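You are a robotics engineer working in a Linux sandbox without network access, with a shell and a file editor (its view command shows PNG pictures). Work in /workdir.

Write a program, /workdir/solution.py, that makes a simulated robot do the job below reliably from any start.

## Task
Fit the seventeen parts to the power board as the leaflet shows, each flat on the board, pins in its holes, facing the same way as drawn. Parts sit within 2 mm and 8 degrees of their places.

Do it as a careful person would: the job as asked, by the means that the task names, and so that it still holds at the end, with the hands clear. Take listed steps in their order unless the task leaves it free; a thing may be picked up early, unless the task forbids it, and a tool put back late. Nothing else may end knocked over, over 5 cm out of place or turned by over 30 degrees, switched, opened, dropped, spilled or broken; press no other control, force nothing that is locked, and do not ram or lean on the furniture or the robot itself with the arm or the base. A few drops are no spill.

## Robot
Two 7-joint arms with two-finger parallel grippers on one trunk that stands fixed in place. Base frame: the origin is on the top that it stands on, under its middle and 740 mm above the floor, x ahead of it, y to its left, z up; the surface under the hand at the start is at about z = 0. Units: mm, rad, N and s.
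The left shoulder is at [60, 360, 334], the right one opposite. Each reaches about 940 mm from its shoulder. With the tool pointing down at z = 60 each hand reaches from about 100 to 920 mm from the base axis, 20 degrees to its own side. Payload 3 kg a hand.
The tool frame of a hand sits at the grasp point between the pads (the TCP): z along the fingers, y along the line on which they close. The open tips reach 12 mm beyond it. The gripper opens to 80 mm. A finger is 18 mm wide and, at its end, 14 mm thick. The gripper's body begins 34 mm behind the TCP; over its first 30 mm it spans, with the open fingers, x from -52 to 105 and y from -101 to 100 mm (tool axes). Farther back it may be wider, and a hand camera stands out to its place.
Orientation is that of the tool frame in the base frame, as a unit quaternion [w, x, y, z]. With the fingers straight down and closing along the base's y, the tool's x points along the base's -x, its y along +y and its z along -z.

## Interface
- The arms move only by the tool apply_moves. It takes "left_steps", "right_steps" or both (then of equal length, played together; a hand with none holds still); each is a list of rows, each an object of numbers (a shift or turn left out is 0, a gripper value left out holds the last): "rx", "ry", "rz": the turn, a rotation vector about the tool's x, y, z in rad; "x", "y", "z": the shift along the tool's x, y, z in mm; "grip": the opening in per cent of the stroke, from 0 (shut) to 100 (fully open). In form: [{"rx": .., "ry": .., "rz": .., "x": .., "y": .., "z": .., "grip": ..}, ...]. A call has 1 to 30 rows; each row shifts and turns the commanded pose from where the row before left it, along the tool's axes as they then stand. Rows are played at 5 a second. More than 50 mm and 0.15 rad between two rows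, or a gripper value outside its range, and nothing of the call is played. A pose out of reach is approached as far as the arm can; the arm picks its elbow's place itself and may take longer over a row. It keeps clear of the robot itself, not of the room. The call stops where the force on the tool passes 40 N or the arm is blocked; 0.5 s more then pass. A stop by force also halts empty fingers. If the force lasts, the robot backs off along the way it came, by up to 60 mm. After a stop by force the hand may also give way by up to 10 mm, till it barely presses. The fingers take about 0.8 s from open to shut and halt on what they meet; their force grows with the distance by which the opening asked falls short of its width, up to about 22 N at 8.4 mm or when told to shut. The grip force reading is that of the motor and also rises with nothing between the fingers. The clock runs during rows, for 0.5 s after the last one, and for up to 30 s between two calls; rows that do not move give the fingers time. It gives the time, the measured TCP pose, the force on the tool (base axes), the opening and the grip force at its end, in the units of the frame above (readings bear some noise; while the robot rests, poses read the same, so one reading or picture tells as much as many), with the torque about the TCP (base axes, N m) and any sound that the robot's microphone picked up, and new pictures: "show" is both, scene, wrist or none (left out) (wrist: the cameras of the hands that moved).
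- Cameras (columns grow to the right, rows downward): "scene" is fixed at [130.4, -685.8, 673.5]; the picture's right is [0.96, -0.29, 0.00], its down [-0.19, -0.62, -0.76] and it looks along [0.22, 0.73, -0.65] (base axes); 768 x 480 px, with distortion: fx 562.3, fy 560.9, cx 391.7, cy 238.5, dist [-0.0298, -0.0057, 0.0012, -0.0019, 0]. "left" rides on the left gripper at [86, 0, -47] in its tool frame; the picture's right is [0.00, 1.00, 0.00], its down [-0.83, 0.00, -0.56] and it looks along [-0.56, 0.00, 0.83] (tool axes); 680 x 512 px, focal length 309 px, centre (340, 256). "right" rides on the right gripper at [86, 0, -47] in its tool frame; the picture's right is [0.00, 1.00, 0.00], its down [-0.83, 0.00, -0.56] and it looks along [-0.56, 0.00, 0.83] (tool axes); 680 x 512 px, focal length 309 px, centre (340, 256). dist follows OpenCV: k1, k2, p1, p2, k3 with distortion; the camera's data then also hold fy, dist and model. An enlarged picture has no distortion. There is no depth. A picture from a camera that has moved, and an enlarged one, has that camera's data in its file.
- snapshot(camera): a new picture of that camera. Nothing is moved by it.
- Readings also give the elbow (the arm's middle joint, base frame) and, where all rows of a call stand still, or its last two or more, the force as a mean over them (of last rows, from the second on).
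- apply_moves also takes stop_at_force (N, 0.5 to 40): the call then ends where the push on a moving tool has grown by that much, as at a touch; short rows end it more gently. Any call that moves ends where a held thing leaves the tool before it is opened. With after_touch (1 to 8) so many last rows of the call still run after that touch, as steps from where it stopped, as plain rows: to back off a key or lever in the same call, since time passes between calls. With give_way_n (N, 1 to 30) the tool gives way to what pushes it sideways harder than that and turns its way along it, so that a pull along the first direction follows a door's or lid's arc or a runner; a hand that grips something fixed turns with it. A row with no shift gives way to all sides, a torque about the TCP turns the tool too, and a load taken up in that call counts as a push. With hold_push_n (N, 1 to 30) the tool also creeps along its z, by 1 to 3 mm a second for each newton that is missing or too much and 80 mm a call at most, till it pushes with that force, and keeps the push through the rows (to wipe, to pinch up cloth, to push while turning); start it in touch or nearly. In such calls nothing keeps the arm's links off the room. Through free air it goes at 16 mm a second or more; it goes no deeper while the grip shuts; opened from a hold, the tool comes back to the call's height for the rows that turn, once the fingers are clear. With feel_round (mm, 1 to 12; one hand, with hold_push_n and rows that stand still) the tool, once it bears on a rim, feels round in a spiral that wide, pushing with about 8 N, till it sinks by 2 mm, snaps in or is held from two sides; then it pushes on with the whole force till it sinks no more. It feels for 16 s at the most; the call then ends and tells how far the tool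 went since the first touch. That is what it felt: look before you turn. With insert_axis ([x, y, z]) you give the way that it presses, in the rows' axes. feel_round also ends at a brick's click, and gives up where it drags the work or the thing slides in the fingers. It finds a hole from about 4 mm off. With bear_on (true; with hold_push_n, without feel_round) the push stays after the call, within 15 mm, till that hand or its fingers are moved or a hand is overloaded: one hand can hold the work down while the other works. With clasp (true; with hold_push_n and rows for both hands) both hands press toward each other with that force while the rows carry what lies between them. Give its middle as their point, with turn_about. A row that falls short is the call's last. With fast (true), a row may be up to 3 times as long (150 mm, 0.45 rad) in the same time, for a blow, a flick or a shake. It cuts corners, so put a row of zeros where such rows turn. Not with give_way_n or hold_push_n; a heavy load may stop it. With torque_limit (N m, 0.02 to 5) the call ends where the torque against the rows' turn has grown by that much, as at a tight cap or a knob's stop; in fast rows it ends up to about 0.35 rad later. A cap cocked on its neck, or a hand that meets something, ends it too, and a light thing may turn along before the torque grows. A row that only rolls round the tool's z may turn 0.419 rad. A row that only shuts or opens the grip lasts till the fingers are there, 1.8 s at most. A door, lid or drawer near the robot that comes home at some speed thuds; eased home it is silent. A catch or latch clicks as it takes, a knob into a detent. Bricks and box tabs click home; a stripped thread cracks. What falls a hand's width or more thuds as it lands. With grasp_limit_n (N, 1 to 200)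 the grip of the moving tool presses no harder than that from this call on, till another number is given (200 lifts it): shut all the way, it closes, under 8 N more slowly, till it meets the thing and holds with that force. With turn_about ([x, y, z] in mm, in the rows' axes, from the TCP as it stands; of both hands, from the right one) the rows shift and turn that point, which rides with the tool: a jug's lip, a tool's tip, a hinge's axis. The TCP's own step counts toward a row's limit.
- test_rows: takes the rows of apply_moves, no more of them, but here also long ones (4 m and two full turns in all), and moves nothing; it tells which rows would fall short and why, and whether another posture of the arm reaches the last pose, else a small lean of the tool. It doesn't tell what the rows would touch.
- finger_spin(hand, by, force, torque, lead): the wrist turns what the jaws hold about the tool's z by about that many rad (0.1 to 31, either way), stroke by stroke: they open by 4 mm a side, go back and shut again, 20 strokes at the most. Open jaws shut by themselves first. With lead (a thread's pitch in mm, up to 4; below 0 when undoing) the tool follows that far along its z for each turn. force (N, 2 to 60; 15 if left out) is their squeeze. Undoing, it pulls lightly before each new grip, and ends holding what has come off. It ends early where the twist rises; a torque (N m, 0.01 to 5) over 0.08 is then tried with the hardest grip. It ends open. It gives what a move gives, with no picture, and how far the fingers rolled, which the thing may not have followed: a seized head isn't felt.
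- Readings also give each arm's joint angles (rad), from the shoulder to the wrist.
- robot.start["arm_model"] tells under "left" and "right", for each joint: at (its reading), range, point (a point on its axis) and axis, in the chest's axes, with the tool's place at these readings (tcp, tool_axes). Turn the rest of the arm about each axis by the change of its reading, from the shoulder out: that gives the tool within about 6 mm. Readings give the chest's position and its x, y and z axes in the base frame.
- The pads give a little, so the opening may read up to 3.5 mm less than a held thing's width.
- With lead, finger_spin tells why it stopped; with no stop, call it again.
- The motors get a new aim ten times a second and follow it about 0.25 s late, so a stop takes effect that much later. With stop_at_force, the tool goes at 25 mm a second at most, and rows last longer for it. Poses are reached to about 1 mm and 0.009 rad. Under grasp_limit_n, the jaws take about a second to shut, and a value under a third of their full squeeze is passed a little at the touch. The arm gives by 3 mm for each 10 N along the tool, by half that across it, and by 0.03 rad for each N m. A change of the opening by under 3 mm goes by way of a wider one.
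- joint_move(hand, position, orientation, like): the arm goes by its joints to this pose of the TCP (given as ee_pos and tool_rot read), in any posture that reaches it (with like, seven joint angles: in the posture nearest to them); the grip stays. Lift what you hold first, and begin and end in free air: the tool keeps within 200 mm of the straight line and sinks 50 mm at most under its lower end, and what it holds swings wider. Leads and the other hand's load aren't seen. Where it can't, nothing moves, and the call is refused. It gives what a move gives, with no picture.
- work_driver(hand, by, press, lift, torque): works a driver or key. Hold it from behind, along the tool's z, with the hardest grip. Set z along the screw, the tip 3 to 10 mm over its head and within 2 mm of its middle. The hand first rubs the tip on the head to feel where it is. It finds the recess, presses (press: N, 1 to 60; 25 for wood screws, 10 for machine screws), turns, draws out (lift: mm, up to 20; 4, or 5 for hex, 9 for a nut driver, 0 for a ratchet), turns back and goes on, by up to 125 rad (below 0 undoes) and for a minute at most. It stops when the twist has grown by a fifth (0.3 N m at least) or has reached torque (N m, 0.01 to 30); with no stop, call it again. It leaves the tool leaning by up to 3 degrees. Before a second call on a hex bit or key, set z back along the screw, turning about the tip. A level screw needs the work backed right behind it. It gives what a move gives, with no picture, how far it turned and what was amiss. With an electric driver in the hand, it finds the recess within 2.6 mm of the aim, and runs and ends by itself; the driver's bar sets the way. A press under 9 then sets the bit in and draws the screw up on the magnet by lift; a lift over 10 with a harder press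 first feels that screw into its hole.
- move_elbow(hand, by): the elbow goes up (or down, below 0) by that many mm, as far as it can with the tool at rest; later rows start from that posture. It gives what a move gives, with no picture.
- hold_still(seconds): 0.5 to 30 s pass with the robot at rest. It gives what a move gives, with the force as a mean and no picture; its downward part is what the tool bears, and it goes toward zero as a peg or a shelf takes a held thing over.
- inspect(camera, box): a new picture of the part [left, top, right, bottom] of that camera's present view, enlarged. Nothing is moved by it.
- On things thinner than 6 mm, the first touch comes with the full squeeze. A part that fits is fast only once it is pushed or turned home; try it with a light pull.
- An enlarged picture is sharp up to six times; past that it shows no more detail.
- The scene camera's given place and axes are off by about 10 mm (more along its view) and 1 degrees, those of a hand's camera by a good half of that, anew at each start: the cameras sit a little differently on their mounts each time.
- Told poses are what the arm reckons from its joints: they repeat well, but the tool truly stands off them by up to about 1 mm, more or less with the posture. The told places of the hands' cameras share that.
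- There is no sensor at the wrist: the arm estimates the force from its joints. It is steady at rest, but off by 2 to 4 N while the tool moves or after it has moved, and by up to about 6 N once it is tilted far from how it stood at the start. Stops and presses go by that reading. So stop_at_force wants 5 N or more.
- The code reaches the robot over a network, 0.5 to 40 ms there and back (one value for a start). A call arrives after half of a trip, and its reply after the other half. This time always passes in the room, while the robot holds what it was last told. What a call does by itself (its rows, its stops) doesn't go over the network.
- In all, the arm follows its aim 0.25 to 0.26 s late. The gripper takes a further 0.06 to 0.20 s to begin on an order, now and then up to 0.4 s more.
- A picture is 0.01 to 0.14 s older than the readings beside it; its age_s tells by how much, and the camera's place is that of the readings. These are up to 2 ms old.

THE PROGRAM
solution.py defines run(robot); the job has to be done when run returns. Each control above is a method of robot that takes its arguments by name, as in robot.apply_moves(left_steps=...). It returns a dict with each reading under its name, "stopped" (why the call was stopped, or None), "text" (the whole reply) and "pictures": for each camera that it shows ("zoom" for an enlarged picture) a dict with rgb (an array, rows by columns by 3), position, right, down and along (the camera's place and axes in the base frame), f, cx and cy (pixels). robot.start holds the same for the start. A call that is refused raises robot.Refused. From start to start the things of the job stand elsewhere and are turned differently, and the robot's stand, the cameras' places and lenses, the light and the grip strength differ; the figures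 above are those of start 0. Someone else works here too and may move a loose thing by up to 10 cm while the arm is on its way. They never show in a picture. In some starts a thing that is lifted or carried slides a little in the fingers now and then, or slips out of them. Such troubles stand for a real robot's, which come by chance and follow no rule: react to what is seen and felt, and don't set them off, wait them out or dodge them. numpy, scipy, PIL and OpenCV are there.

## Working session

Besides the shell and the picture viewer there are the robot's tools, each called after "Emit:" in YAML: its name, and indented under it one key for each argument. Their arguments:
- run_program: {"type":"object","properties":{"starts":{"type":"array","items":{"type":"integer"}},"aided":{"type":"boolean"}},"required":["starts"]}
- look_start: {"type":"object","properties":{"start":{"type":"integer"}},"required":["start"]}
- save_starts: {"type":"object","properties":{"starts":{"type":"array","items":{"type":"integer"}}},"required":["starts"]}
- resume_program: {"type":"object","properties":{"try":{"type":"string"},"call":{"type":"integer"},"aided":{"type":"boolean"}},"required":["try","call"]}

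Start 0 reads:
clock: 0.0
left_ee_pos: [412.7, 485.6, 352.5]
left_tool_rot: [0.0, 0.0, 1.0, 0.0]
left_contact_force: [0.0, 0.0, 0.0]
left_moment: [0.0, 0.0, 0.0]
left_grip_width: 80.0
left_grip_force: 0.0
left_joint angles: [-0.347, -0.557, 0.003, 2.56, 0.003, 1.138, -0.346]
left_elbow: [-30.8, 327.0, 646.1]
right_ee_pos: [557.6, 50.9, 320.2]
right_tool_rot: [0.0, 0.0, 1.0, 0.0]
right_contact_force: [0.0, 0.0, 0.0]
right_moment: [0.0, 0.0, 0.0]
right_grip_width: 80.0
right_grip_force: 0.0
right_joint angles: [0.627, 0.305, 0.072, 1.691, -0.024, 1.145, 0.707]
right_elbow: [197.1, -252.9, 611.1]
chest position: [-0.0, 0.1, 333.9]
chest axes: [[1.0, -0.0002, 0.0], [0.0002, 1.0, 0.0], [0.0, 0.0, 1.0]]
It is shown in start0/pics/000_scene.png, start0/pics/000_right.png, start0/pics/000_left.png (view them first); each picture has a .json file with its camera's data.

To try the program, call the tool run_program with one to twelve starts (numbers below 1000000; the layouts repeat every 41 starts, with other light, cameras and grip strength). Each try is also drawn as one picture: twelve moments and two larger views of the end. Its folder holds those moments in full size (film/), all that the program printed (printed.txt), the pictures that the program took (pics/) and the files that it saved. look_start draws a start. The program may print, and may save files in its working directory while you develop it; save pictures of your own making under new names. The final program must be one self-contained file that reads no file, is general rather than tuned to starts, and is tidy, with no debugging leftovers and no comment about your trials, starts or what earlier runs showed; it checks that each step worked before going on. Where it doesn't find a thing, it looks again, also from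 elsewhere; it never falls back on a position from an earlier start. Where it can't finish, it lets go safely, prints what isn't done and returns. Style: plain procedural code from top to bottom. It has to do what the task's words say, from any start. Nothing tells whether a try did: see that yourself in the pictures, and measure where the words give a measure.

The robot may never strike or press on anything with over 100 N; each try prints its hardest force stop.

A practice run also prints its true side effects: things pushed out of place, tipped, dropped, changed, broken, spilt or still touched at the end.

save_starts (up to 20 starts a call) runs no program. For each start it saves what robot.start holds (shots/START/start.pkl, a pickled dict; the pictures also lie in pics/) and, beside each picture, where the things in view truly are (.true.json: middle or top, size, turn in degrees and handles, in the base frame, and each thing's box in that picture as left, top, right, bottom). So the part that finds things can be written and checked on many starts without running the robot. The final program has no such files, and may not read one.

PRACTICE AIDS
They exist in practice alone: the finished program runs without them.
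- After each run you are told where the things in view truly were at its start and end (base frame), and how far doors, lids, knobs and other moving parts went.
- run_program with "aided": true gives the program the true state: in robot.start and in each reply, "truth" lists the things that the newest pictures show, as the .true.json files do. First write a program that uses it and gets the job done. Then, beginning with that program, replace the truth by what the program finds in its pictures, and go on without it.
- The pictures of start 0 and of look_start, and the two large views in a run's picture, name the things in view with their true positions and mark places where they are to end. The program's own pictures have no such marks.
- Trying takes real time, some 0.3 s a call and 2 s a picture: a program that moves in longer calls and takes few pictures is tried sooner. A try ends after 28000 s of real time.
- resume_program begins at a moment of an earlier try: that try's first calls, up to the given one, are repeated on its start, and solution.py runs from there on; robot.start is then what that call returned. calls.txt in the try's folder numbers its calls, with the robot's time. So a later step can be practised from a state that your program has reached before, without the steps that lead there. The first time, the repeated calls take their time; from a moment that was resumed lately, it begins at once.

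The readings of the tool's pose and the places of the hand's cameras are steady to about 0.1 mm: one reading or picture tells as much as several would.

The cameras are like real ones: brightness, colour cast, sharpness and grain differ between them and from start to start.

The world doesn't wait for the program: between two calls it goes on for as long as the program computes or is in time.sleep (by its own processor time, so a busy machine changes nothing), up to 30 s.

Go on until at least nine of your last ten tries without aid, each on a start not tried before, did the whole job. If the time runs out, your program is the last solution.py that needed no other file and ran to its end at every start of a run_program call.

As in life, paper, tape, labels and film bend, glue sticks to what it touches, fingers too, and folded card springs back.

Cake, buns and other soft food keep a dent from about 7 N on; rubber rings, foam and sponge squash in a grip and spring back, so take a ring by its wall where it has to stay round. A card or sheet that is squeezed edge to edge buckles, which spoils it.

```bash
cd /workdir && ls -laR . | head -50 && cat start0/pics/*.json && nproc && free -g && python3 -c "import cv2, scipy, numpy; print(cv2.__version__, scipy.__version__, numpy.__version__)"
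```

```text
.:
total 16
drwxr-xr-x  4 agent agent 4096 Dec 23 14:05 .
drwxr-xr-x 22 root  root  4096 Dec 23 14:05 ..
drwxr-xr-x  2 agent agent 4096 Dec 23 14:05 pics
drwxr-xr-x  3 agent agent 4096 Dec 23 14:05 start0

./pics:
total 8
drwxr-xr-x 2 agent agent 4096 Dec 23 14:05 .
drwxr-xr-x 4 agent agent 4096 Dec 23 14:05 ..

./start0:
total 12
drwxr-xr-x 3 agent agent 4096 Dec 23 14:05 .
drwxr-xr-x 4 agent agent 4096 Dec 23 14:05 ..
drwxr-xr-x 2 agent agent 4096 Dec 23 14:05 pics

./start0/pics:
total 1628
drwxr-xr-x 2 agent agent   4096 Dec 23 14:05 .
drwxr-xr-x 3 agent agent   4096 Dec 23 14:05 ..
-rw-r--r-- 1 agent agent    194 Jan  1  1970 000_left.json
-rw-r--r-- 1 agent agent 524951 Jan  1  1970 000_left.png
-rw-r--r-- 1 agent agent    192 Jan  1  1970 000_right.json
-rw-r--r-- 1 agent agent 548610 Jan  1  1970 000_right.png
-rw-r--r-- 1 agent agent    276 Jan  1  1970 000_scene.json
-rw-r--r-- 1 agent agent 565308 Jan  1  1970 000_scene.png
{"position": [326.5, 486.1, 400.9], "right": [0.0002, 1.0, -0.0001], "down": [0.8277, -0.0001, 0.5612], "along": [0.5612, -0.0001, -0.8277], "f": 308.7, "cx": 340.0, "cy": 256.0, "age_s": 0.047}{"position": [472.2, 50.9, 367.9], "right": [-0.0001, 1.0, 0.0005], "down": [0.8272, -0.0003, 0.5618], "along": [0.5618, 0.0005, -0.8272], "f": 308.7, "cx": 340.0, "cy": 256.0, "age_s": 0.039}{"position": [130.4, -685.8, 673.5], "right": [0.9563, -0.2925, 0.0], "down": [-0.1887, -0.6172, -0.7639], "along": [0.2234, 0.7305, -0.6454], "f": 562.3, "cx": 391.7, "cy": 238.5, "fy": 560.9, "dist": [-0.0298, -0.0057, 0.0012, -0.0019, 0], "model": "radial", "age_s": 0.048}2
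               total        used        free      shared  buff/cache   available
Mem:               3           0           3           0           0           3
Swap:              0           0           0
4.12.0 1.16.1 2.3.5
```

View /workdir/start0/pics/000_scene.png

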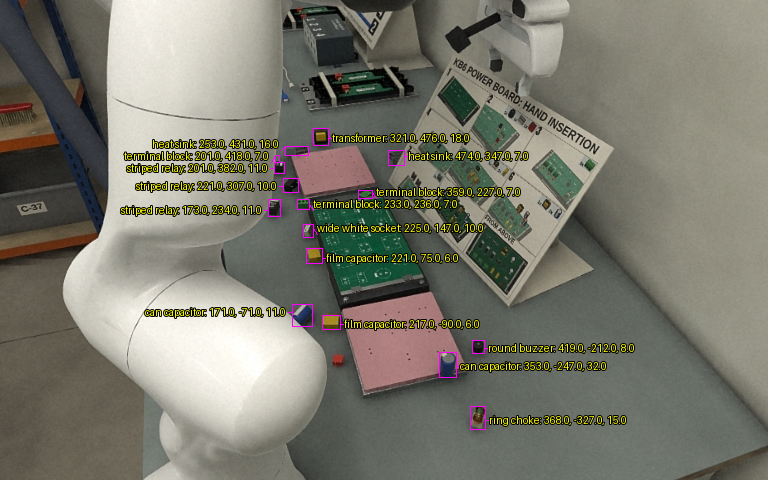

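View /workdir/start0/pics/000_right.png

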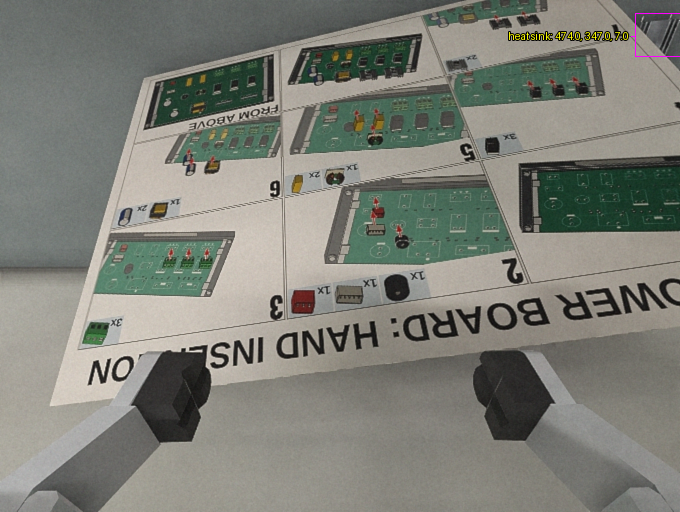

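View /workdir/start0/pics/000_left.png

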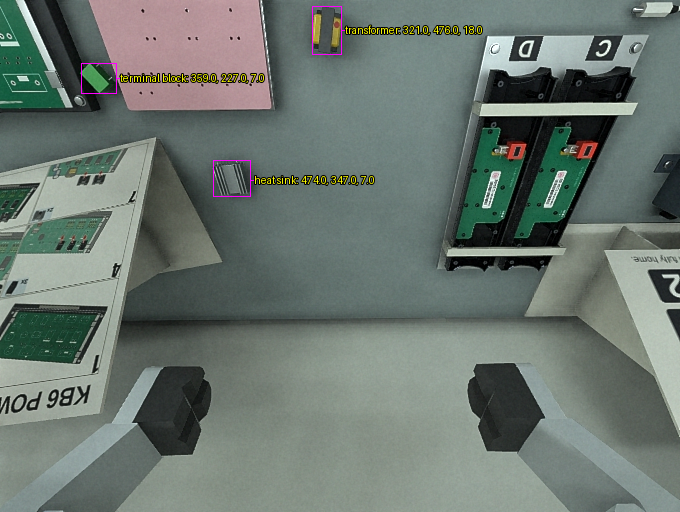

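Emit:
save_starts:
  starts: [0,1,2,3,4,5,6,7,8,9,10,11]

```text
shots/0: start.pkl, pics/000_scene.true.json, pics/000_right.true.json, pics/000_left.true.json
shots/1: start.pkl, pics/000_scene.true.json, pics/000_right.true.json, pics/000_left.true.json
shots/2: start.pkl, pics/000_scene.true.json, pics/000_right.true.json, pics/000_left.true.json
shots/3: start.pkl, pics/000_scene.true.json, pics/000_right.true.json, pics/000_left.true.json
shots/4: start.pkl, pics/000_scene.true.json, pics/000_right.true.json, pics/000_left.true.json
shots/5: start.pkl, pics/000_scene.true.json, pics/000_right.true.json, pics/000_left.true.json
shots/6: start.pkl, pics/000_scene.true.json, pics/000_right.true.json, pics/000_left.true.json
shots/7: start.pkl, pics/000_scene.true.json, pics/000_right.true.json, pics/000_left.true.json
shots/8: start.pkl, pics/000_scene.true.json, pics/000_right.true.json, pics/000_left.true.json
shots/9: start.pkl, pics/000_scene.true.json, pics/000_right.true.json, pics/000_left.true.json
shots/10: start.pkl, pics/000_scene.true.json, pics/000_right.true.json, pics/000_left.true.json
shots/11: start.pkl, pics/000_scene.true.json, pics/000_right.true.json, pics/000_left.true.json
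```

Emit:
look_start:
  start: 1

```text
clock: 0.0
left_ee_pos: [464.6, 311.7, 316.9]
left_tool_rot: [-0.001, 0.001, 1.0, 0.0]
left_contact_force: [0.0, 0.0, 0.0]
left_moment: [0.0, 0.0, 0.0]
left_grip_width: 80.0
left_grip_force: 0.0
left_joint angles: [0.058, -0.41, 0.058, 2.536, 0.026, 1.016, 0.096]
left_elbow: [9.9, 357.9, 657.1]
right_ee_pos: [577.0, -150.9, 342.1]
right_tool_rot: [-0.001, 0.0, 1.0, -0.001]
right_contact_force: [0.0, 0.0, 0.0]
right_moment: [0.0, 0.0, 0.0]
right_grip_width: 80.0
right_grip_force: 0.2
right_joint angles: [0.305, 0.023, 0.08, 2.012, -0.002, 1.108, 0.386]
right_elbow: [143.0, -327.0, 647.9]
chest position: [0.0, -0.0, 333.8]
chest axes: [[1.0, 0.0, 0.0], [0.0, 1.0, 0.0], [0.0, 0.0, 1.0]]
pictures: runs/002_start1/pics/000_scene.png, runs/002_start1/pics/000_right.png, runs/002_start1/pics/000_left.png
```

```bash
cd /workdir && ls -R shots/0 runs; cat shots/0/pics/000_scene.true.json; echo; cat shots/0/pics/000_left.true.json; python3 -c "
import pickle
d=pickle.load(open('shots/0/start.pkl','rb'))
for k,v in d.items():
    if k!='pictures': print(k, v)
print({k:list(v.keys()) for k,v in d['pictures'].items()})
"; pip list 2>/dev/null; which gcc g++ cc clang
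```

```text
runs:
002_start1

runs/002_start1:
pics

runs/002_start1/pics:
000_left.json
000_left.png
000_right.json
000_right.png
000_scene.json
000_scene.png

shots/0:
pics
start.pkl

shots/0/pics:
000_left.json
000_left.png
000_left.true.json
000_right.json
000_right.png
000_right.true.json
000_scene.json
000_scene.png
000_scene.true.json
{"time_s": 0.0, "things": [{"name": "heat sink", "centre": [253.0, 431.0, 16.0], "size": [35.0, 14.0, 42.0], "yaw": 28.0, "tilt": 68, "foot_top_z": [-2.0, 35.0], "box": [285, 146, 308, 155]}, {"name": "heat sink", "centre": [474.0, 347.0, 7.0], "size": [35.0, 14.0, 42.0], "yaw": 95.0, "tilt": 90, "foot_top_z": [0.0, 14.0], "box": [388, 150, 404, 165]}, {"name": "transformer", "centre": [321.0, 476.0, 18.0], "size": [35.0, 26.0, 36.0], "yaw": -9.0, "tilt": 0, "foot_top_z": [0.0, 36.0], "box": [313, 128, 328, 145]}, {"name": "striped relay", "centre": [221.0, 307.0, 10.0], "size": [16.0, 29.0, 22.0], "yaw": -38.0, "tilt": 99, "foot_top_z": [0.0, 19.0], "box": [283, 178, 298, 192]}, {"name": "striped relay", "centre": [201.0, 382.0, 11.0], "size": [16.0, 29.0, 22.0], "yaw": -106.0, "tilt": 0, "foot_top_z": [0.0, 22.0], "box": [274, 162, 284, 173]}, {"name": "striped relay", "centre": [173.0, 234.0, 11.0], "size": [16.0, 29.0, 22.0], "yaw": -25.0, "tilt": 0, "foot_top_z": [0.0, 22.0], "box": [268, 199, 280, 216]}, {"name": "terminal block", "centre": [359.0, 227.0, 7.0], "size": [23.0, 13.0, 22.0], "yaw": 32.0, "tilt": 90, "foot_top_z": [0.0, 13.0], "box": [358, 190, 372, 198]}, {"name": "terminal block", "centre": [201.0, 418.0, 7.0], "size": [23.0, 13.0, 22.0], "yaw": 86.0, "tilt": 90, "foot_top_z": [0.0, 13.0], "box": [275, 155, 279, 162]}, {"name": "terminal block", "centre": [233.0, 236.0, 7.0], "size": [23.0, 13.0, 22.0], "yaw": -13.0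, "tilt": 90, "foot_top_z": [0.0, 13.0], "box": [297, 199, 309, 209]}, {"name": "can capacitor", "centre": [171.0, -71.0, 11.0], "size": [22.0, 22.0, 36.0], "yaw": -46.0, "tilt": 90, "foot_top_z": [-3.0, 26.0], "box": [292, 304, 312, 326]}, {"name": "can capacitor", "centre": [353.0, -247.0, 32.0], "size": [22.0, 22.0, 36.0], "yaw": -155.0, "tilt": 1, "foot_top_z": [13.0, 50.0], "box": [439, 352, 456, 377]}, {"name": "ring choke", "centre": [368.0, -327.0, 15.0], "size": [23.0, 16.0, 30.0], "yaw": 51.0, "tilt": 0, "foot_top_z": [0.0, 30.0], "box": [470, 406, 485, 429]}, {"name": "film capacitor", "centre": [217.0, -90.0, 6.0], "size": [12.0, 26.0, 26.0], "yaw": 90.0, "tilt": 90, "foot_top_z": [0.0, 12.0], "box": [322, 315, 340, 329]}, {"name": "film capacitor", "centre": [221.0, 75.0, 6.0], "size": [12.0, 26.0, 26.0], "yaw": 116.0, "tilt": 90, "foot_top_z": [0.0, 12.0], "box": [306, 248, 322, 263]}, {"name": "round buzzer", "centre": [419.0, -212.0, 8.0], "size": [17.0, 17.0, 16.0], "yaw": -76.0, "tilt": 0, "foot_top_z": [0.0, 17.0], "box": [472, 340, 484, 353]}, {"name": "wide white socket", "centre": [225.0, 147.0, 10.0], "size": [22.0, 10.0, 17.0], "yaw": 64.0, "tilt": 161, "foot_top_z": [0.0, 20.0], "box": [303, 224, 313, 237]}]}
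{"time_s": 0.0, "things": [{"name": "heat sink", "centre": [253.0, 431.0, 16.0], "size": [35.0, 14.0, 42.0], "yaw": 28.0, "tilt": 68, "foot_top_z": [-2.0, 35.0]}, {"name": "heat sink", "centre": [474.0, 347.0, 7.0], "size": [35.0, 14.0, 42.0], "yaw": 95.0, "tilt": 90, "foot_top_z": [0.0, 14.0], "box": [213, 160, 250, 196]}, {"name": "transformer", "centre": [321.0, 476.0, 18.0], "size": [35.0, 26.0, 36.0], "yaw": -9.0, "tilt": 0, "foot_top_z": [0.0, 36.0], "box": [312, 6, 341, 54]}, {"name": "striped relay", "centre": [221.0, 307.0, 10.0], "size": [16.0, 29.0, 22.0], "yaw": -38.0, "tilt": 99, "foot_top_z": [0.0, 19.0]}, {"name": "striped relay", "centre": [201.0, 382.0, 11.0], "size": [16.0, 29.0, 22.0], "yaw": -106.0, "tilt": 0, "foot_top_z": [0.0, 22.0]}, {"name": "striped relay", "centre": [173.0, 234.0, 11.0], "size": [16.0, 29.0, 22.0], "yaw": -25.0, "tilt": 0, "foot_top_z": [0.0, 22.0]}, {"name": "terminal block", "centre": [359.0, 227.0, 7.0], "size": [23.0, 13.0, 22.0], "yaw": 32.0, "tilt": 90, "foot_top_z": [0.0, 13.0], "box": [81, 63, 116, 93]}, {"name": "terminal block", "centre": [201.0, 418.0, 7.0], "size": [23.0, 13.0, 22.0], "yaw": 86.0, "tilt": 90, "foot_top_z": [0.0, 13.0]}, {"name": "terminal block", "centre": [233.0, 236.0, 7.0], "size": [23.0, 13.0, 22.0], "yaw": -13.0, "tilt": 90, "foot_top_z": [0.0, 13.0]}, {"name": "can capacitor", "centre": [171.0, -71.0, 11.0], "size": [22.0, 22.0, 36.0], "yaw": -46.0, "tilt": 90, "foot_top_z": [-3.0, 26.0]}, {"name": "can capacitor", "centre": [353.0, -247.0, 32.0], "size": [22.0, 22.0, 36.0], "yaw": -155.0, "tilt": 1, "foot_top_z": [13.0, 50.0]}, {"name": "ring choke", "centre": [368.0, -327.0, 15.0], "size": [23.0, 16.0, 30.0], "yaw": 51.0, "tilt": 0, "foot_top_z": [0.0, 30.0]}, {"name": "film capacitor", "centre":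 [217.0, -90.0, 6.0], "size": [12.0, 26.0, 26.0], "yaw": 90.0, "tilt": 90, "foot_top_z": [0.0, 12.0]}, {"name": "film capacitor", "centre": [221.0, 75.0, 6.0], "size": [12.0, 26.0, 26.0], "yaw": 116.0, "tilt": 90, "foot_top_z": [0.0, 12.0]}, {"name": "round buzzer", "centre": [419.0, -212.0, 8.0], "size": [17.0, 17.0, 16.0], "yaw": -76.0, "tilt": 0, "foot_top_z": [0.0, 17.0]}, {"name": "wide white socket", "centre": [225.0, 147.0, 10.0], "size": [22.0, 10.0, 17.0], "yaw": 64.0, "tilt": 161, "foot_top_z": [0.0, 20.0]}]}stopped None
text clock: 0.0
left_ee_pos: [412.7, 485.6, 352.5]
left_tool_rot: [0.0, 0.0, 1.0, 0.0]
left_contact_force: [0.0, 0.0, 0.0]
left_moment: [0.0, 0.0, 0.0]
left_grip_width: 80.0
left_grip_force: 0.0
left_joint angles: [-0.347, -0.557, 0.003, 2.56, 0.003, 1.138, -0.346]
left_elbow: [-30.8, 327.0, 646.1]
right_ee_pos: [557.6, 50.9, 320.2]
right_tool_rot: [0.0, 0.0, 1.0, 0.0]
right_contact_force: [0.0, 0.0, 0.0]
right_moment: [0.0, 0.0, 0.0]
right_grip_width: 80.0
right_grip_force: 0.0
right_joint angles: [0.627, 0.305, 0.072, 1.691, -0.024, 1.145, 0.707]
right_elbow: [197.1, -252.9, 611.1]
chest position: [-0.0, 0.1, 333.9]
chest axes: [[1.0, -0.0002, 0.0], [0.0002, 1.0, 0.0], [0.0, 0.0, 1.0]]
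clock 0.0
left_ee_pos [412.7, 485.6, 352.5]
left_tool_rot [0.0, 0.0, 1.0, 0.0]
left_contact_force [0.0, 0.0, 0.0]
left_moment [0.0, 0.0, 0.0]
left_grip_width 80.0
left_grip_force 0.0
left_joint angles [-0.347, -0.557, 0.003, 2.56, 0.003, 1.138, -0.346]
left_elbow [-30.8, 327.0, 646.1]
right_ee_pos [557.6, 50.9, 320.2]
right_tool_rot [0.0, 0.0, 1.0, 0.0]
right_contact_force [0.0, 0.0, 0.0]
right_moment [0.0, 0.0, 0.0]
right_grip_width 80.0
right_grip_force 0.0
right_joint angles [0.627, 0.305, 0.072, 1.691, -0.024, 1.145, 0.707]
right_elbow [197.1, -252.9, 611.1]
chest position [-0.0, 0.1, 333.9]
chest axes [[1.0, -0.0002, 0.0], [0.0002, 1.0, 0.0], [0.0, 0.0, 1.0]]
arm_model {'left': {'at': [-0.34767, -0.55624, 0.00436, 2.56005, 0.00297, 1.13865, -0.34575], 'range': [[-2.86234, 2.86234], [-1.72788, 1.72788], [-2.86234, 2.86234], [0.10472, 3.03687], [-2.86234, 2.86234], [-0.57596, 3.12414], [-3.64774, 2.07694]], 'point': [[60.0, 360.0, 0.0], [60.0, 360.0, 0.0], [-96.9, 303.2, 268.4], [-30.9, 326.7, 312.0], [329.8, 456.1, 225.7], [329.8, 456.1, 225.7], [412.5, 485.8, 118.6]], 'axis': [[0.0, 0.0, -1.0], [-0.3407, 0.9402, 0.0], [0.4964, 0.1799, -0.8492], [-0.3372, 0.9414, 0.0023], [-0.8542, -0.307, 0.4196], [-0.3384, 0.941, -0.0005], [0.0007, 0.0008, 1.0]], 'slides': [False, False, False, False, False, False, False], 'tcp': [412.5, 485.7, 18.6], 'tool_axes': [[-1.0, 0.0005, 0.0007], [0.0005, 1.0, -0.0008], [-0.0007, -0.0008, -1.0]]}, 'right': {'at': [0.62727, 0.30578, 0.07173, 1.69157, -0.02374, 1.14529, 0.70599], 'range': [[-2.86234, 2.86234], [-1.72788, 1.72788], [-2.86234, 2.86234], [0.10472, 3.03687], [-2.86234, 2.86234], [-0.57596, 3.12414], [-3.64774, 2.07694]], 'point': [[60.0, -360.0, 0.0], [60.0, -360.0, 0.0], [137.0, -304.2, 301.4], [197.1, -253.3, 276.6], [490.5, -5.9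, 193.1], [490.5, -5.9, 193.1], [557.5, 51.1, 86.1]], 'axis': [[0.0, 0.0, 1.0], [-0.587, 0.8096, 0.0], [0.2438, 0.1767, 0.9536], [-0.6408, 0.7674, 0.0216], [0.6933, 0.5906, -0.413], [-0.6485, 0.7613, -0.0001], [-0.0002, -0.0002, -1.0]], 'slides': [False, False, False, False, False, False, False], 'tcp': [557.5, 51.1, -13.9], 'tool_axes': [[-1.0, 0.0004, 0.0002], [0.0004, 1.0, -0.0002], [-0.0002, -0.0002, -1.0]]}}
{'scene': ['position', 'right', 'down', 'along', 'f', 'cx', 'cy', 'fy', 'dist', 'model', 'age_s', 'rgb'], 'right': ['position', 'right', 'down', 'along', 'f', 'cx', 'cy', 'age_s', 'rgb'], 'left': ['position', 'right', 'down', 'along', 'f', 'cx', 'cy', 'age_s', 'rgb']}which: no gcc in (/usr/local/sbin:/usr/local/bin:/usr/sbin:/usr/bin:/sbin:/bin)
which: no g++ in (/usr/local/sbin:/usr/local/bin:/usr/sbin:/usr/bin:/sbin:/bin)
which: no cc in (/usr/local/sbin:/usr/local/bin:/usr/sbin:/usr/bin:/sbin:/bin)
which: no clang in (/usr/local/sbin:/usr/local/bin:/usr/sbin:/usr/bin:/sbin:/bin)
```

View /workdir/runs/002_start1/pics/000_scene.png

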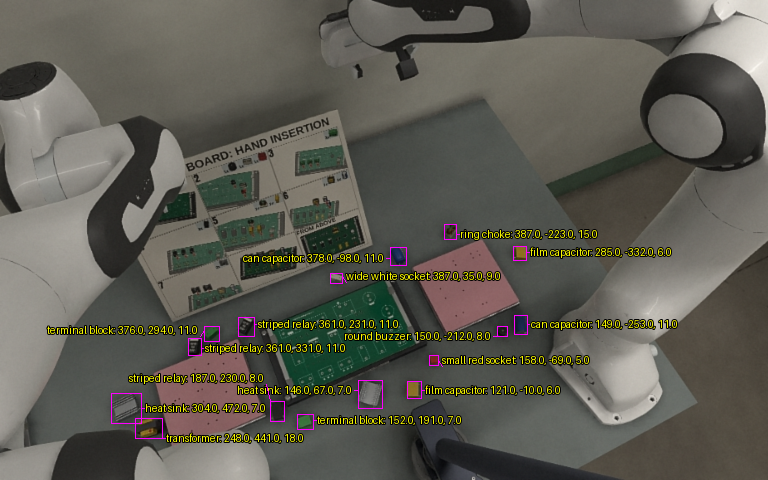

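View /tmp/m1.png

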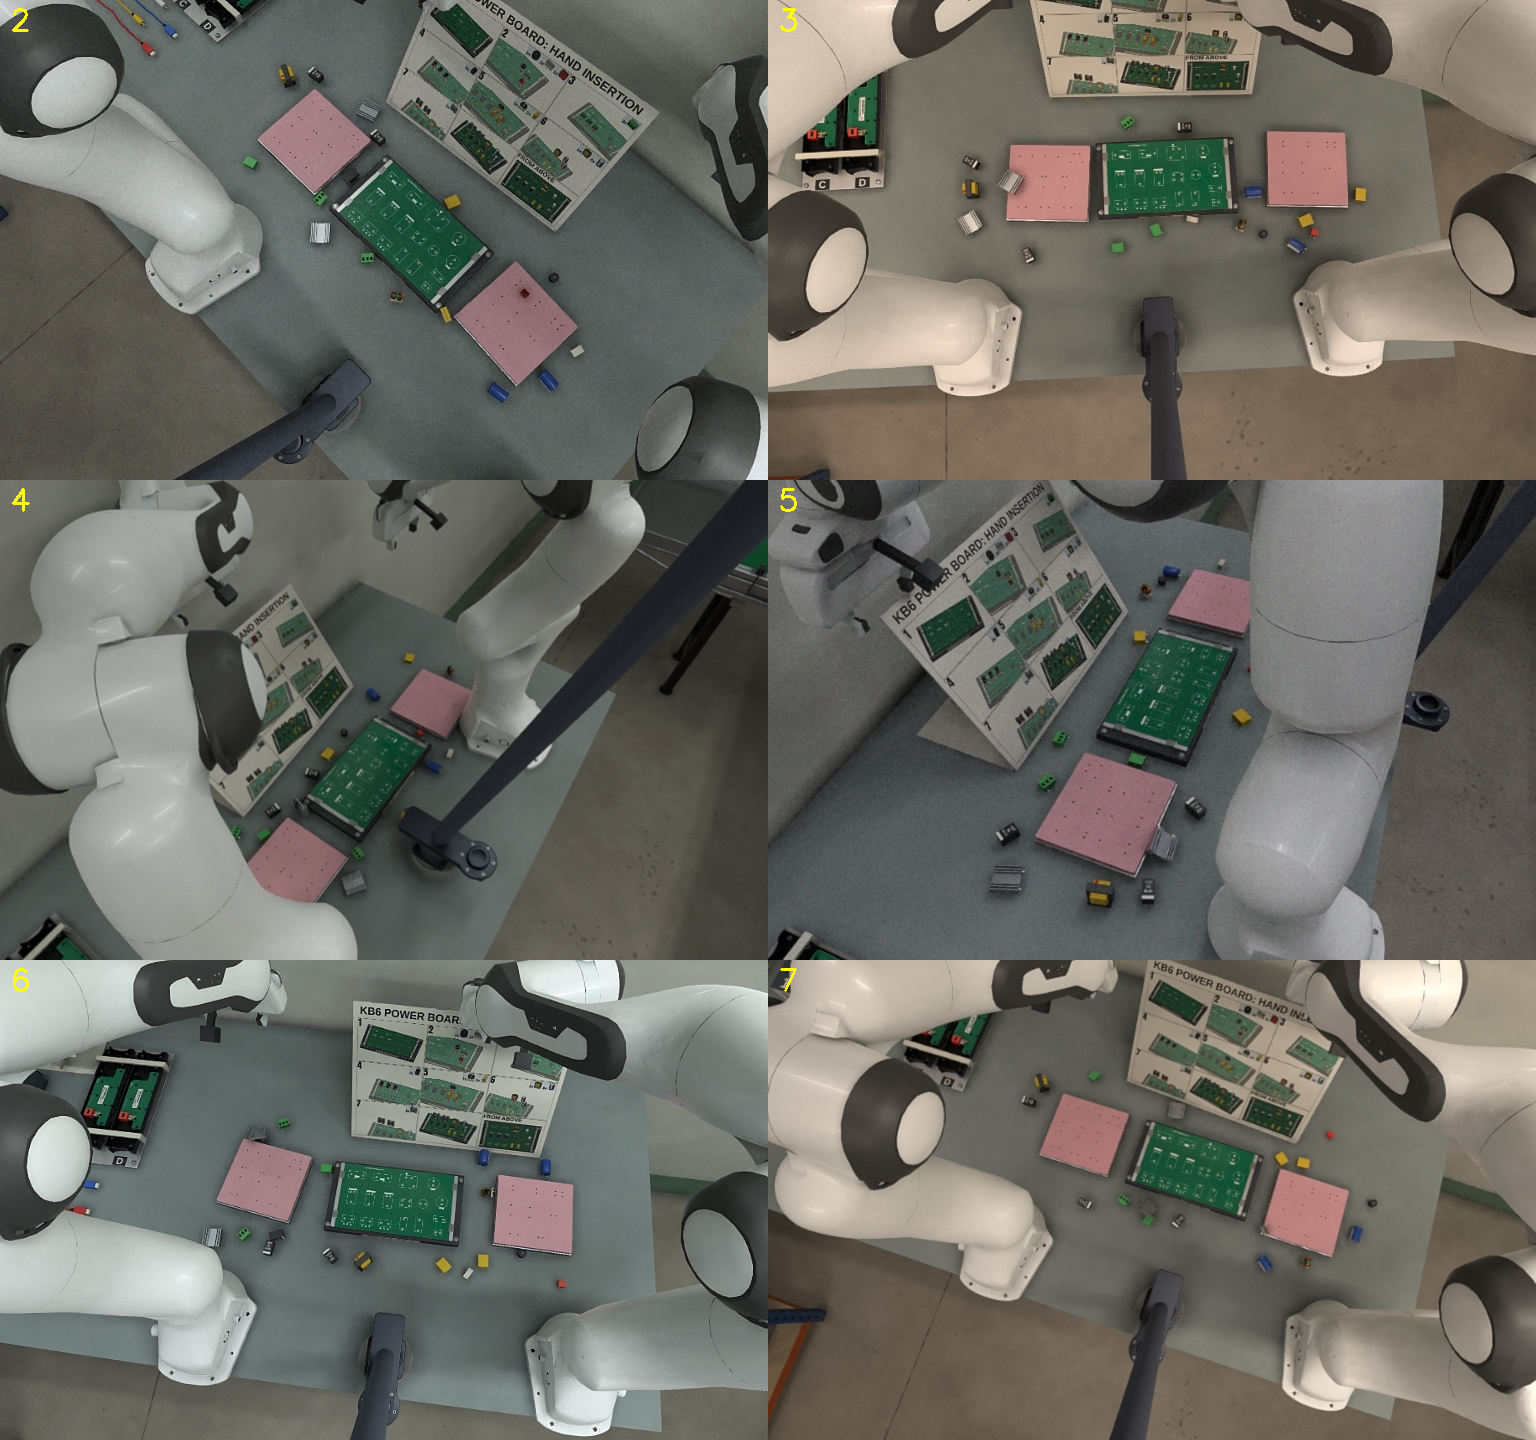

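```bash
mkdir -p /workdir/dev && cd /workdir && cat > dev/base.py <<'E'
import numpy as np, cv2, pickle, time
from scipy.spatial.transform import Rotation as Rot
S={}
def pose(r,h):
    q=r[h+'_tool_rot']
    return np.array(r[h+'_ee_pos'],float),Rot.from_quat([q[1],q[2],q[3],q[0]]).as_matrix()
def rows_to(p0,R0,p1,R1,step=45,turn=0.14,grip=None):
    rv=Rot.from_matrix(R0.T@R1).as_rotvec()
    n=int(max(1,np.ceil(np.linalg.norm(p1-p0)/step),np.ceil(np.linalg.norm(rv)/turn)))
    rows=[];R=R0
    for i in range(n):
        d=R.T@(p1-p0)/n
        row=dict(zip(('x','y','z','rx','ry','rz'),map(float,[*d,*(rv/n)])))
        if grip is not None: row['grip']=grip
        rows.append(row); R=R@Rot.from_rotvec(rv/n).as_matrix()
    return rows
def go(robot,h,p1,R1,step=45,grip=None,**kw):
    p0,R0=pose(S['r'],h)
    rows=rows_to(p0,R0,np.array(p1,float),R1,step=step,grip=grip)
    for i in range(0,len(rows),30):
        S['r']=robot.apply_moves(**{h+'_steps':rows[i:i+30]},**kw)
        if S['r']['stopped']: print('STOP',S['r']['text']); break
    p,R=pose(S['r'],h)
    print('go',h,np.round(p1,1),'err',np.round(p-p1,2),np.round(Rot.from_matrix(R1.T@R).as_rotvec(),4),S['r']['clock'],S['r'][h+'_contact_force'])
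    return S['r']
DOWN=np.array([[-1,0,0],[0,1,0],[0,0,-1.]])
def rz(a): return Rot.from_euler('z',a,degrees=True).as_matrix()
def ry(a): return Rot.from_euler('y',a,degrees=True).as_matrix()
def rx(a): return Rot.from_euler('x',a,degrees=True).as_matrix()
def campose(c,yaw=0,tilt=34):
    R=rz(yaw)@DOWN@ry(tilt)
    return np.array(c,float)-R@np.array([86,0,-47.]),R
E
cat dev/base.py > solution.py; cat >> solution.py <<'E'
def run(robot):
    S['r']=robot.start
    print(robot.start.get('truth'))
    for b in ([60,40,300,220],[270,20,510,200],[420,0,660,180],[60,170,300,350],[280,150,520,330]):
        r=robot.inspect(camera='right',box=b)
    print(r['text'],{k:v for k,v in r.items() if k not in('pictures','text')},{k:(v if k!='rgb' else v.shape) for k,v in r['pictures']['zoom'].items()})
    p,R=campose([300,-200,330])
    r=go(robot,'right',p,R,show='wrist')
    print(r['text'],r.get('truth'))
    go(robot,'right',[350,-400,300],DOWN)
    p,R=campose([300,350,330])
    r=go(robot,'left',p,R,show='wrist')
    print(r.get('truth'))
    p,R=campose([300,80,330])
    r=go(robot,'left',p,R,show='wrist')
    print(r.get('truth'))
    r=robot.inspect(camera='left',box=[170,128,510,384])
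    print(r.get('truth'))
    r=robot.snapshot(camera='scene')
    print(r.get('truth'))
E
```

```text
(no output)
```

Emit:
run_program:
  starts: [0]
  aided: true

```text
start 0: the program ran to its end; ended at 7 s after 11 calls; force stops 0; side effects: none; picture: runs/003_start0/film.png
truly, at the start (base frame, mm): heat sink middle [253.0, 431.0, 16.0], turned 28.0 degrees; heat sink middle [474.0, 347.0, 7.0], turned 95.0 degrees; transformer middle [321.0, 476.0, 18.0], turned -9.0 degrees; striped relay middle [221.0, 307.0, 10.0], turned -38.0 degrees; striped relay middle [201.0, 382.0, 11.0], turned -106.0 degrees; striped relay middle [173.0, 234.0, 11.0], turned -25.0 degrees; terminal block middle [359.0, 227.0, 7.0], turned 32.0 degrees; terminal block middle [201.0, 418.0, 7.0], turned 86.0 degrees; terminal block middle [233.0, 236.0, 7.0], turned -13.0 degrees; can capacitor middle [171.0, -71.0, 11.0], turned -46.0 degrees; can capacitor middle [353.0, -247.0, 32.0], turned -155.0 degrees; ring choke middle [368.0, -327.0, 15.0], turned 51.0 degrees; film capacitor middle [217.0, -90.0, 6.0], turned 90.0 degrees; film capacitor middle [221.0, 75.0, 6.0], turned 116.0 degrees; round buzzer middle [419.0, -212.0, 8.0], turned -76.0 degrees; wide white socket middle [225.0, 147.0, 10.0], turned 64.0 degrees
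truly, at the end (base frame, mm): heat sink middle [253.0, 431.0, 16.0], turned 28.0 degrees; heat sink middle [474.0, 347.0, 7.0], turned 95.0 degrees; transformer middle [321.0, 476.0, 18.0], turned -9.0 degrees; striped relay middle [221.0, 307.0, 10.0], turned -38.0 degrees; striped relay middle [201.0, 382.0, 11.0], turned -106.0 degrees; striped relay middle [173.0, 234.0, 11.0], turned -25.0 degrees; terminal block middle [359.0, 227.0, 7.0], turned 32.0 degrees; terminal block middle [201.0, 418.0, 7.0], turned 86.0 degrees; terminal block middle [233.0, 236.0, 7.0], turned -13.0 degrees; can capacitor middle [171.0, -71.0, 11.0], turned -46.0 degrees; can capacitor middle [353.0, -247.0, 32.0], turned -155.0 degrees; ring choke middle [368.0, -327.0, 15.0], turned 51.0 degrees; film capacitor middle [217.0, -90.0, 6.0], turned 90.0 degrees; film capacitor middle [221.0, 75.0, 6.0], turned 116.0 degrees; round buzzer middle [419.0, -212.0, 8.0], turned -76.0 degrees; wide white socket middle [225.0, 147.0, 10.0], turned 64.0 degrees
e': 'round buzzer', 'centre': [419.0, -212.0, 8.0], 'size': [17.0, 17.0, 16.0], 'yaw': -76.0, 'tilt': 0, 'foot_top_z': [0.0, 17.0]}, {'name': 'wide white socket', 'centre': [225.0, 147.0, 10.0], 'size': [22.0, 10.0, 17.0], 'yaw': 64.0, 'tilt': 161, 'foot_top_z': [0.0, 20.0]}]
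[{'name': 'heat sink', 'centre': [253.0, 431.0, 16.0], 'size': [35.0, 14.0, 42.0], 'yaw': 28.0, 'tilt': 68, 'foot_top_z': [-2.0, 35.0]}, {'name': 'heat sink', 'centre': [474.0, 347.0, 7.0], 'size': [35.0, 14.0, 42.0], 'yaw': 95.0, 'tilt': 90, 'foot_top_z': [0.0, 14.0]}, {'name': 'transformer', 'centre': [321.0, 476.0, 18.0], 'size': [35.0, 26.0, 36.0], 'yaw': -9.0, 'tilt': 0, 'foot_top_z': [0.0, 36.0]}, {'name': 'striped relay', 'centre': [221.0, 307.0, 10.0], 'size': [16.0, 29.0, 22.0], 'yaw': -38.0, 'tilt': 99, 'foot_top_z': [0.0, 19.0]}, {'name': 'striped relay', 'centre': [201.0, 382.0, 11.0], 'size': [16.0, 29.0, 22.0], 'yaw': -106.0, 'tilt': 0, 'foot_top_z': [0.0, 22.0]}, {'name': 'striped relay', 'centre': [173.0, 234.0, 11.0], 'size': [16.0, 29.0, 22.0], 'yaw': -25.0, 'tilt': 0, 'foot_top_z': [0.0, 22.0]}, {'name': 'terminal block', 'centre': [359.0, 227.0, 7.0], 'size': [23.0, 13.0, 22.0], 'yaw': 32.0, 'tilt': 90, 'foot_top_z': [0.0, 13.0]}, {'name': 'terminal block', 'centre': [201.0, 418.0, 7.0], 'size': [23.0, 13.0, 22.0], 'yaw': 86.0, 'tilt': 90, 'foot_top_z': [0.0, 13.0]}, {'name': 'terminal block', 'centre': [233.0, 236.0, 7.0], 'size': [23.0, 13.0, 22.0], 'yaw': -13.0, 'tilt': 90, 'foot_top_z': [0.0, 13.0]}, {'name': 'can capacitor', 'centre': [171.0, -71.0, 11.0], 'size': [22.0, 22.0, 36.0], 'yaw': -46.0, 'tilt': 90, 'foot_top_z': [-3.0, 26.0]}, {'name': 'can capacitor', 'centre': [353.0, -247.0, 32.0], 'size': [22.0, 22.0, 36.0], 'yaw': -155.0, 'tilt': 1, 'foot_top_z': [13.0, 50.0]}, {'name': 'ring choke', 'centre': [368.0, -327.0, 15.0], 'size': [23.0, 16.0, 30.0], 'yaw': 51.0, 'tilt': 0, 'foot_top_z': [0.0, 30.0]}, {'name': 'film capacitor', 'centre': [217.0, -90.0, 6.0], 'size': [12.0, 26.0, 26.0], 'yaw': 90.0, 'tilt': 90, 'foot_top_z': [0.0, 12.0]},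 {'name': 'film capacitor', 'centre': [221.0, 75.0, 6.0], 'size': [12.0, 26.0, 26.0], 'yaw': 116.0, 'tilt': 90, 'foot_top_z': [0.0, 12.0]}, {'name': 'round buzzer', 'centre': [419.0, -212.0, 8.0], 'size': [17.0, 17.0, 16.0], 'yaw': -76.0, 'tilt': 0, 'foot_top_z': [0.0, 17.0]}, {'name': 'wide white socket', 'centre': [225.0, 147.0, 10.0], 'size': [22.0, 10.0, 17.0], 'yaw': 64.0, 'tilt': 161, 'foot_top_z': [0.0, 20.0]}]
```

```bash
cd /workdir && ls runs/003_start0 runs/003_start0/pics; cut -c1-400 runs/003_start0/printed.txt; cat runs/003_start0/calls.txt | cut -c1-200
```

```text
runs/003_start0:
calls.txt
film
film.png
pics
printed.txt
solution.py

runs/003_start0/pics:
000_left.json
000_left.png
000_right.json
000_right.png
000_scene.json
000_scene.png
001_zoom.json
001_zoom.png
002_zoom.json
002_zoom.png
003_zoom.json
003_zoom.png
004_zoom.json
004_zoom.png
005_zoom.json
005_zoom.png
006_right.json
006_right.png
008_left.json
008_left.png
010_left.json
010_left.png
011_zoom.json
011_zoom.png
012_scene.json
012_scene.png
[{'name': 'heat sink', 'centre': [253.0, 431.0, 16.0], 'size': [35.0, 14.0, 42.0], 'yaw': 28.0, 'tilt': 68, 'foot_top_z': [-2.0, 35.0]}, {'name': 'heat sink', 'centre': [474.0, 347.0, 7.0], 'size': [35.0, 14.0, 42.0], 'yaw': 95.0, 'tilt': 90, 'foot_top_z': [0.0, 14.0]}, {'name': 'transformer', 'centre': [321.0, 476.0, 18.0], 'size': [35.0, 26.0, 36.0], 'yaw': -9.0, 'tilt': 0, 'foot_top_z': [0.0, 3
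2.83 times; it has an f, cx and cy of its own {'stopped': None, '2.83 times; it has an f, cx and cy of its own': '', 'truth': [{'name': 'heat sink', 'centre': [253.0, 431.0, 16.0], 'size': [35.0, 14.0, 42.0], 'yaw': 28.0, 'tilt': 68, 'foot_top_z': [-2.0, 35.0]}, {'name': 'heat sink', 'centre': [474.0, 347.0, 7.0], 'size': [35.0, 14.0, 42.0], 'yaw': 95.0, 'tilt': 90, 'foot_top_z': [0.0, 14.0]}, {'n
go right [ 345.  -200.   242.9] err [-0.32 -0.4  -0.04] [-0.0038  0.0014 -0.0012] 2.2 [1.7, 1.0, 1.5]
clock: 2.2
left_ee_pos: [412.8, 485.6, 352.5]
left_tool_rot: [0.0, 0.0, 1.0, -0.001]
left_contact_force: [-0.4, 0.9, -0.3]
left_moment: [-0.06, -0.01, -0.02]
left_grip_width: 80.0
left_grip_force: 0.1
left_joint angles: [-0.347, -0.555, 0.003, 2.56, 0.003, 1.138, -0.346]
left_elbow: [-30.8, 327.0, 646.1]
right_ee_pos: [344.7, -200.4, 242.9]
right_tool_rot: [-0.293, 0.0, 0.956, 0.002]
right_contact_force: [1.7, 1.0, 1.5]
right_moment: [-0.16, 0.04, -0.14]
right_grip_width: 80.0
right_grip_force: 0.1
right_joint angles: [0.426, -0.201, -0.04, 2.513, 0.211, 1.391, 0.29]
right_elbow: [78.0, -355.9, 659.9]
right joints allow a turn about the tool's z of: [1.745, -4.014]
chest position: [-0.0, 0.1, 333.9]
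chest axes: [[1.0, -0.0001, 0.0], [0.0001, 1.0, 0.0], [0.0, 0.0, 1.0]] [{'name': 'heat sink', 'centre': [253.0, 431.0, 16.0], 'size': [35.0, 14.0, 42.0], 'yaw': 28.0, 'tilt': 68, 'foot_top_z': [-2.0, 35.0]}, {'name': 'heat sink', 'centre': [474.0, 347.0, 7.0], 'size': [35.0, 14.0, 42.0], 'yaw': 95.0, 'tilt': 90, 'foot_top_z': [0.0, 14.0]}, {'name': 'transformer', 'centre': [321.0, 476.0, 18.0], 's
go right [ 350 -400  300] err [-0.7  0.5  1. ] [ 0.    -0.002 -0.006] 3.8 [-0.2, 0.3, 0.0]
go left [345.  350.  242.9] err [-0.92 -0.6   0.06] [-0.0052 -0.0005 -0.0037] 5.3 [-2.1, -1.7, 2.1]
[{'name': 'heat sink', 'centre': [253.0, 431.0, 16.0], 'size': [35.0, 14.0, 42.0], 'yaw': 28.0, 'tilt': 68, 'foot_top_z': [-2.0, 35.0]}, {'name': 'heat sink', 'centre': [474.0, 347.0, 7.0], 'size': [35.0, 14.0, 42.0], 'yaw': 95.0, 'tilt': 90, 'foot_top_z': [0.0, 14.0]}, {'name': 'transformer', 'centre': [321.0, 476.0, 18.0], 'size': [35.0, 26.0, 36.0], 'yaw': -9.0, 'tilt': 0, 'foot_top_z': [0.0, 3
go left [345.   80.  242.9] err [-0.02  0.5   1.76] [-0.0006  0.0052  0.0019] 7.0 [-1.1, -1.1, -0.6]
[{'name': 'heat sink', 'centre': [253.0, 431.0, 16.0], 'size': [35.0, 14.0, 42.0], 'yaw': 28.0, 'tilt': 68, 'foot_top_z': [-2.0, 35.0]}, {'name': 'heat sink', 'centre': [474.0, 347.0, 7.0], 'size': [35.0, 14.0, 42.0], 'yaw': 95.0, 'tilt': 90, 'foot_top_z': [0.0, 14.0]}, {'name': 'transformer', 'centre': [321.0, 476.0, 18.0], 'size': [35.0, 26.0, 36.0], 'yaw': -9.0, 'tilt': 0, 'foot_top_z': [0.0, 3
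[{'name': 'heat sink', 'centre': [253.0, 431.0, 16.0], 'size': [35.0, 14.0, 42.0], 'yaw': 28.0, 'tilt': 68, 'foot_top_z': [-2.0, 35.0]}, {'name': 'heat sink', 'centre': [474.0, 347.0, 7.0], 'size': [35.0, 14.0, 42.0], 'yaw': 95.0, 'tilt': 90, 'foot_top_z': [0.0, 14.0]}, {'name': 'transformer', 'centre': [321.0, 476.0, 18.0], 'size': [35.0, 26.0, 36.0], 'yaw': -9.0, 'tilt': 0, 'foot_top_z': [0.0, 3
[{'name': 'heat sink', 'centre': [253.0, 431.0, 16.0], 'size': [35.0, 14.0, 42.0], 'yaw': 28.0, 'tilt': 68, 'foot_top_z': [-2.0, 35.0]}, {'name': 'heat sink', 'centre': [474.0, 347.0, 7.0], 'size': [35.0, 14.0, 42.0], 'yaw': 95.0, 'tilt': 90, 'foot_top_z': [0.0, 14.0]}, {'name': 'transformer', 'centre': [321.0, 476.0, 18.0], 'size': [35.0, 26.0, 36.0], 'yaw': -9.0, 'tilt': 0, 'foot_top_z': [0.0, 3
1 0.1 s inspect
2 0.1 s inspect
3 0.1 s inspect
4 0.1 s inspect
5 0.1 s inspect
6 2.2 s apply_moves
7 3.8 s apply_moves
8 5.3 s apply_moves
9 7.0 s apply_moves
10 7.0 s inspect
11 7.0 s snapshot
```

```bash
cd /workdir && cat > dev/mont.py <<'E'
import sys,cv2,numpy as np
def mont(fs,out,cols=2,scale=1,rot=False,label=True):
    ims=[]
    for f in fs:
        im=cv2.imread(f) if isinstance(f,str) else f.copy()
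        if rot: im=im[::-1,::-1].copy()
        if scale!=1: im=cv2.resize(im,None,fx=scale,fy=scale,interpolation=cv2.INTER_AREA if scale<1 else cv2.INTER_CUBIC)
        if label and isinstance(f,str): cv2.putText(im,f.split('/')[-1][:-4],(4,14),0,0.5,(0,255,255),1)
        ims.append(im)
    h=max(i.shape[0] for i in ims);w=max(i.shape[1] for i in ims)
    rows=(len(ims)+cols-1)//cols
    M=np.zeros((rows*h,cols*w,3),np.uint8)
    for k,i in enumerate(ims): M[k//cols*h:k//cols*h+i.shape[0],k%cols*w:k%cols*w+i.shape[1]]=i
    cv2.imwrite(out,M)
if __name__=='__main__':
    mont(sys.argv[4:],'/tmp/m.png',int(sys.argv[1]),float(sys.argv[2]),int(sys.argv[3]))
E
python3 dev/mont.py 2 1 1 runs/003_start0/pics/00{5,4,2,1,3}_zoom.png; cp /tmp/m.png /tmp/m1.png;  python3 dev/mont.py 2 1 0 runs/003_start0/pics/{006_right,008_left,010_left,011_zoom}.png; cat runs/003_start0/pics/011_zoom.json runs/003_start0/pics/010_left.json runs/003_start0/pics/001_zoom.json
```

```text
{"position": [300.6, 81.1, 333.2], "right": [0.0019, 1.0, -0.0012], "down": [1.0, -0.0019, -0.0021], "along": [-0.0021, -0.0012, -1.0], "f": 617.3, "cx": 340.0, "cy": 256.0, "age_s": 0.02}{"position": [300.6, 81.2, 333.2], "right": [0.0019, 1.0, -0.0009], "down": [1.0, -0.0019, -0.0021], "along": [-0.0021, -0.0009, -1.0], "f": 308.7, "cx": 340.0, "cy": 256.0, "age_s": 0.043}{"position": [472.2, 50.9, 367.9], "right": [-0.0002, 1.0, 0.0003], "down": [0.8273, -0.0001, 0.5617], "along": [0.5617, 0.0003, -0.8273], "f": 874.6, "cx": 793.3, "cy": 613.0, "age_s": 0.055}
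```

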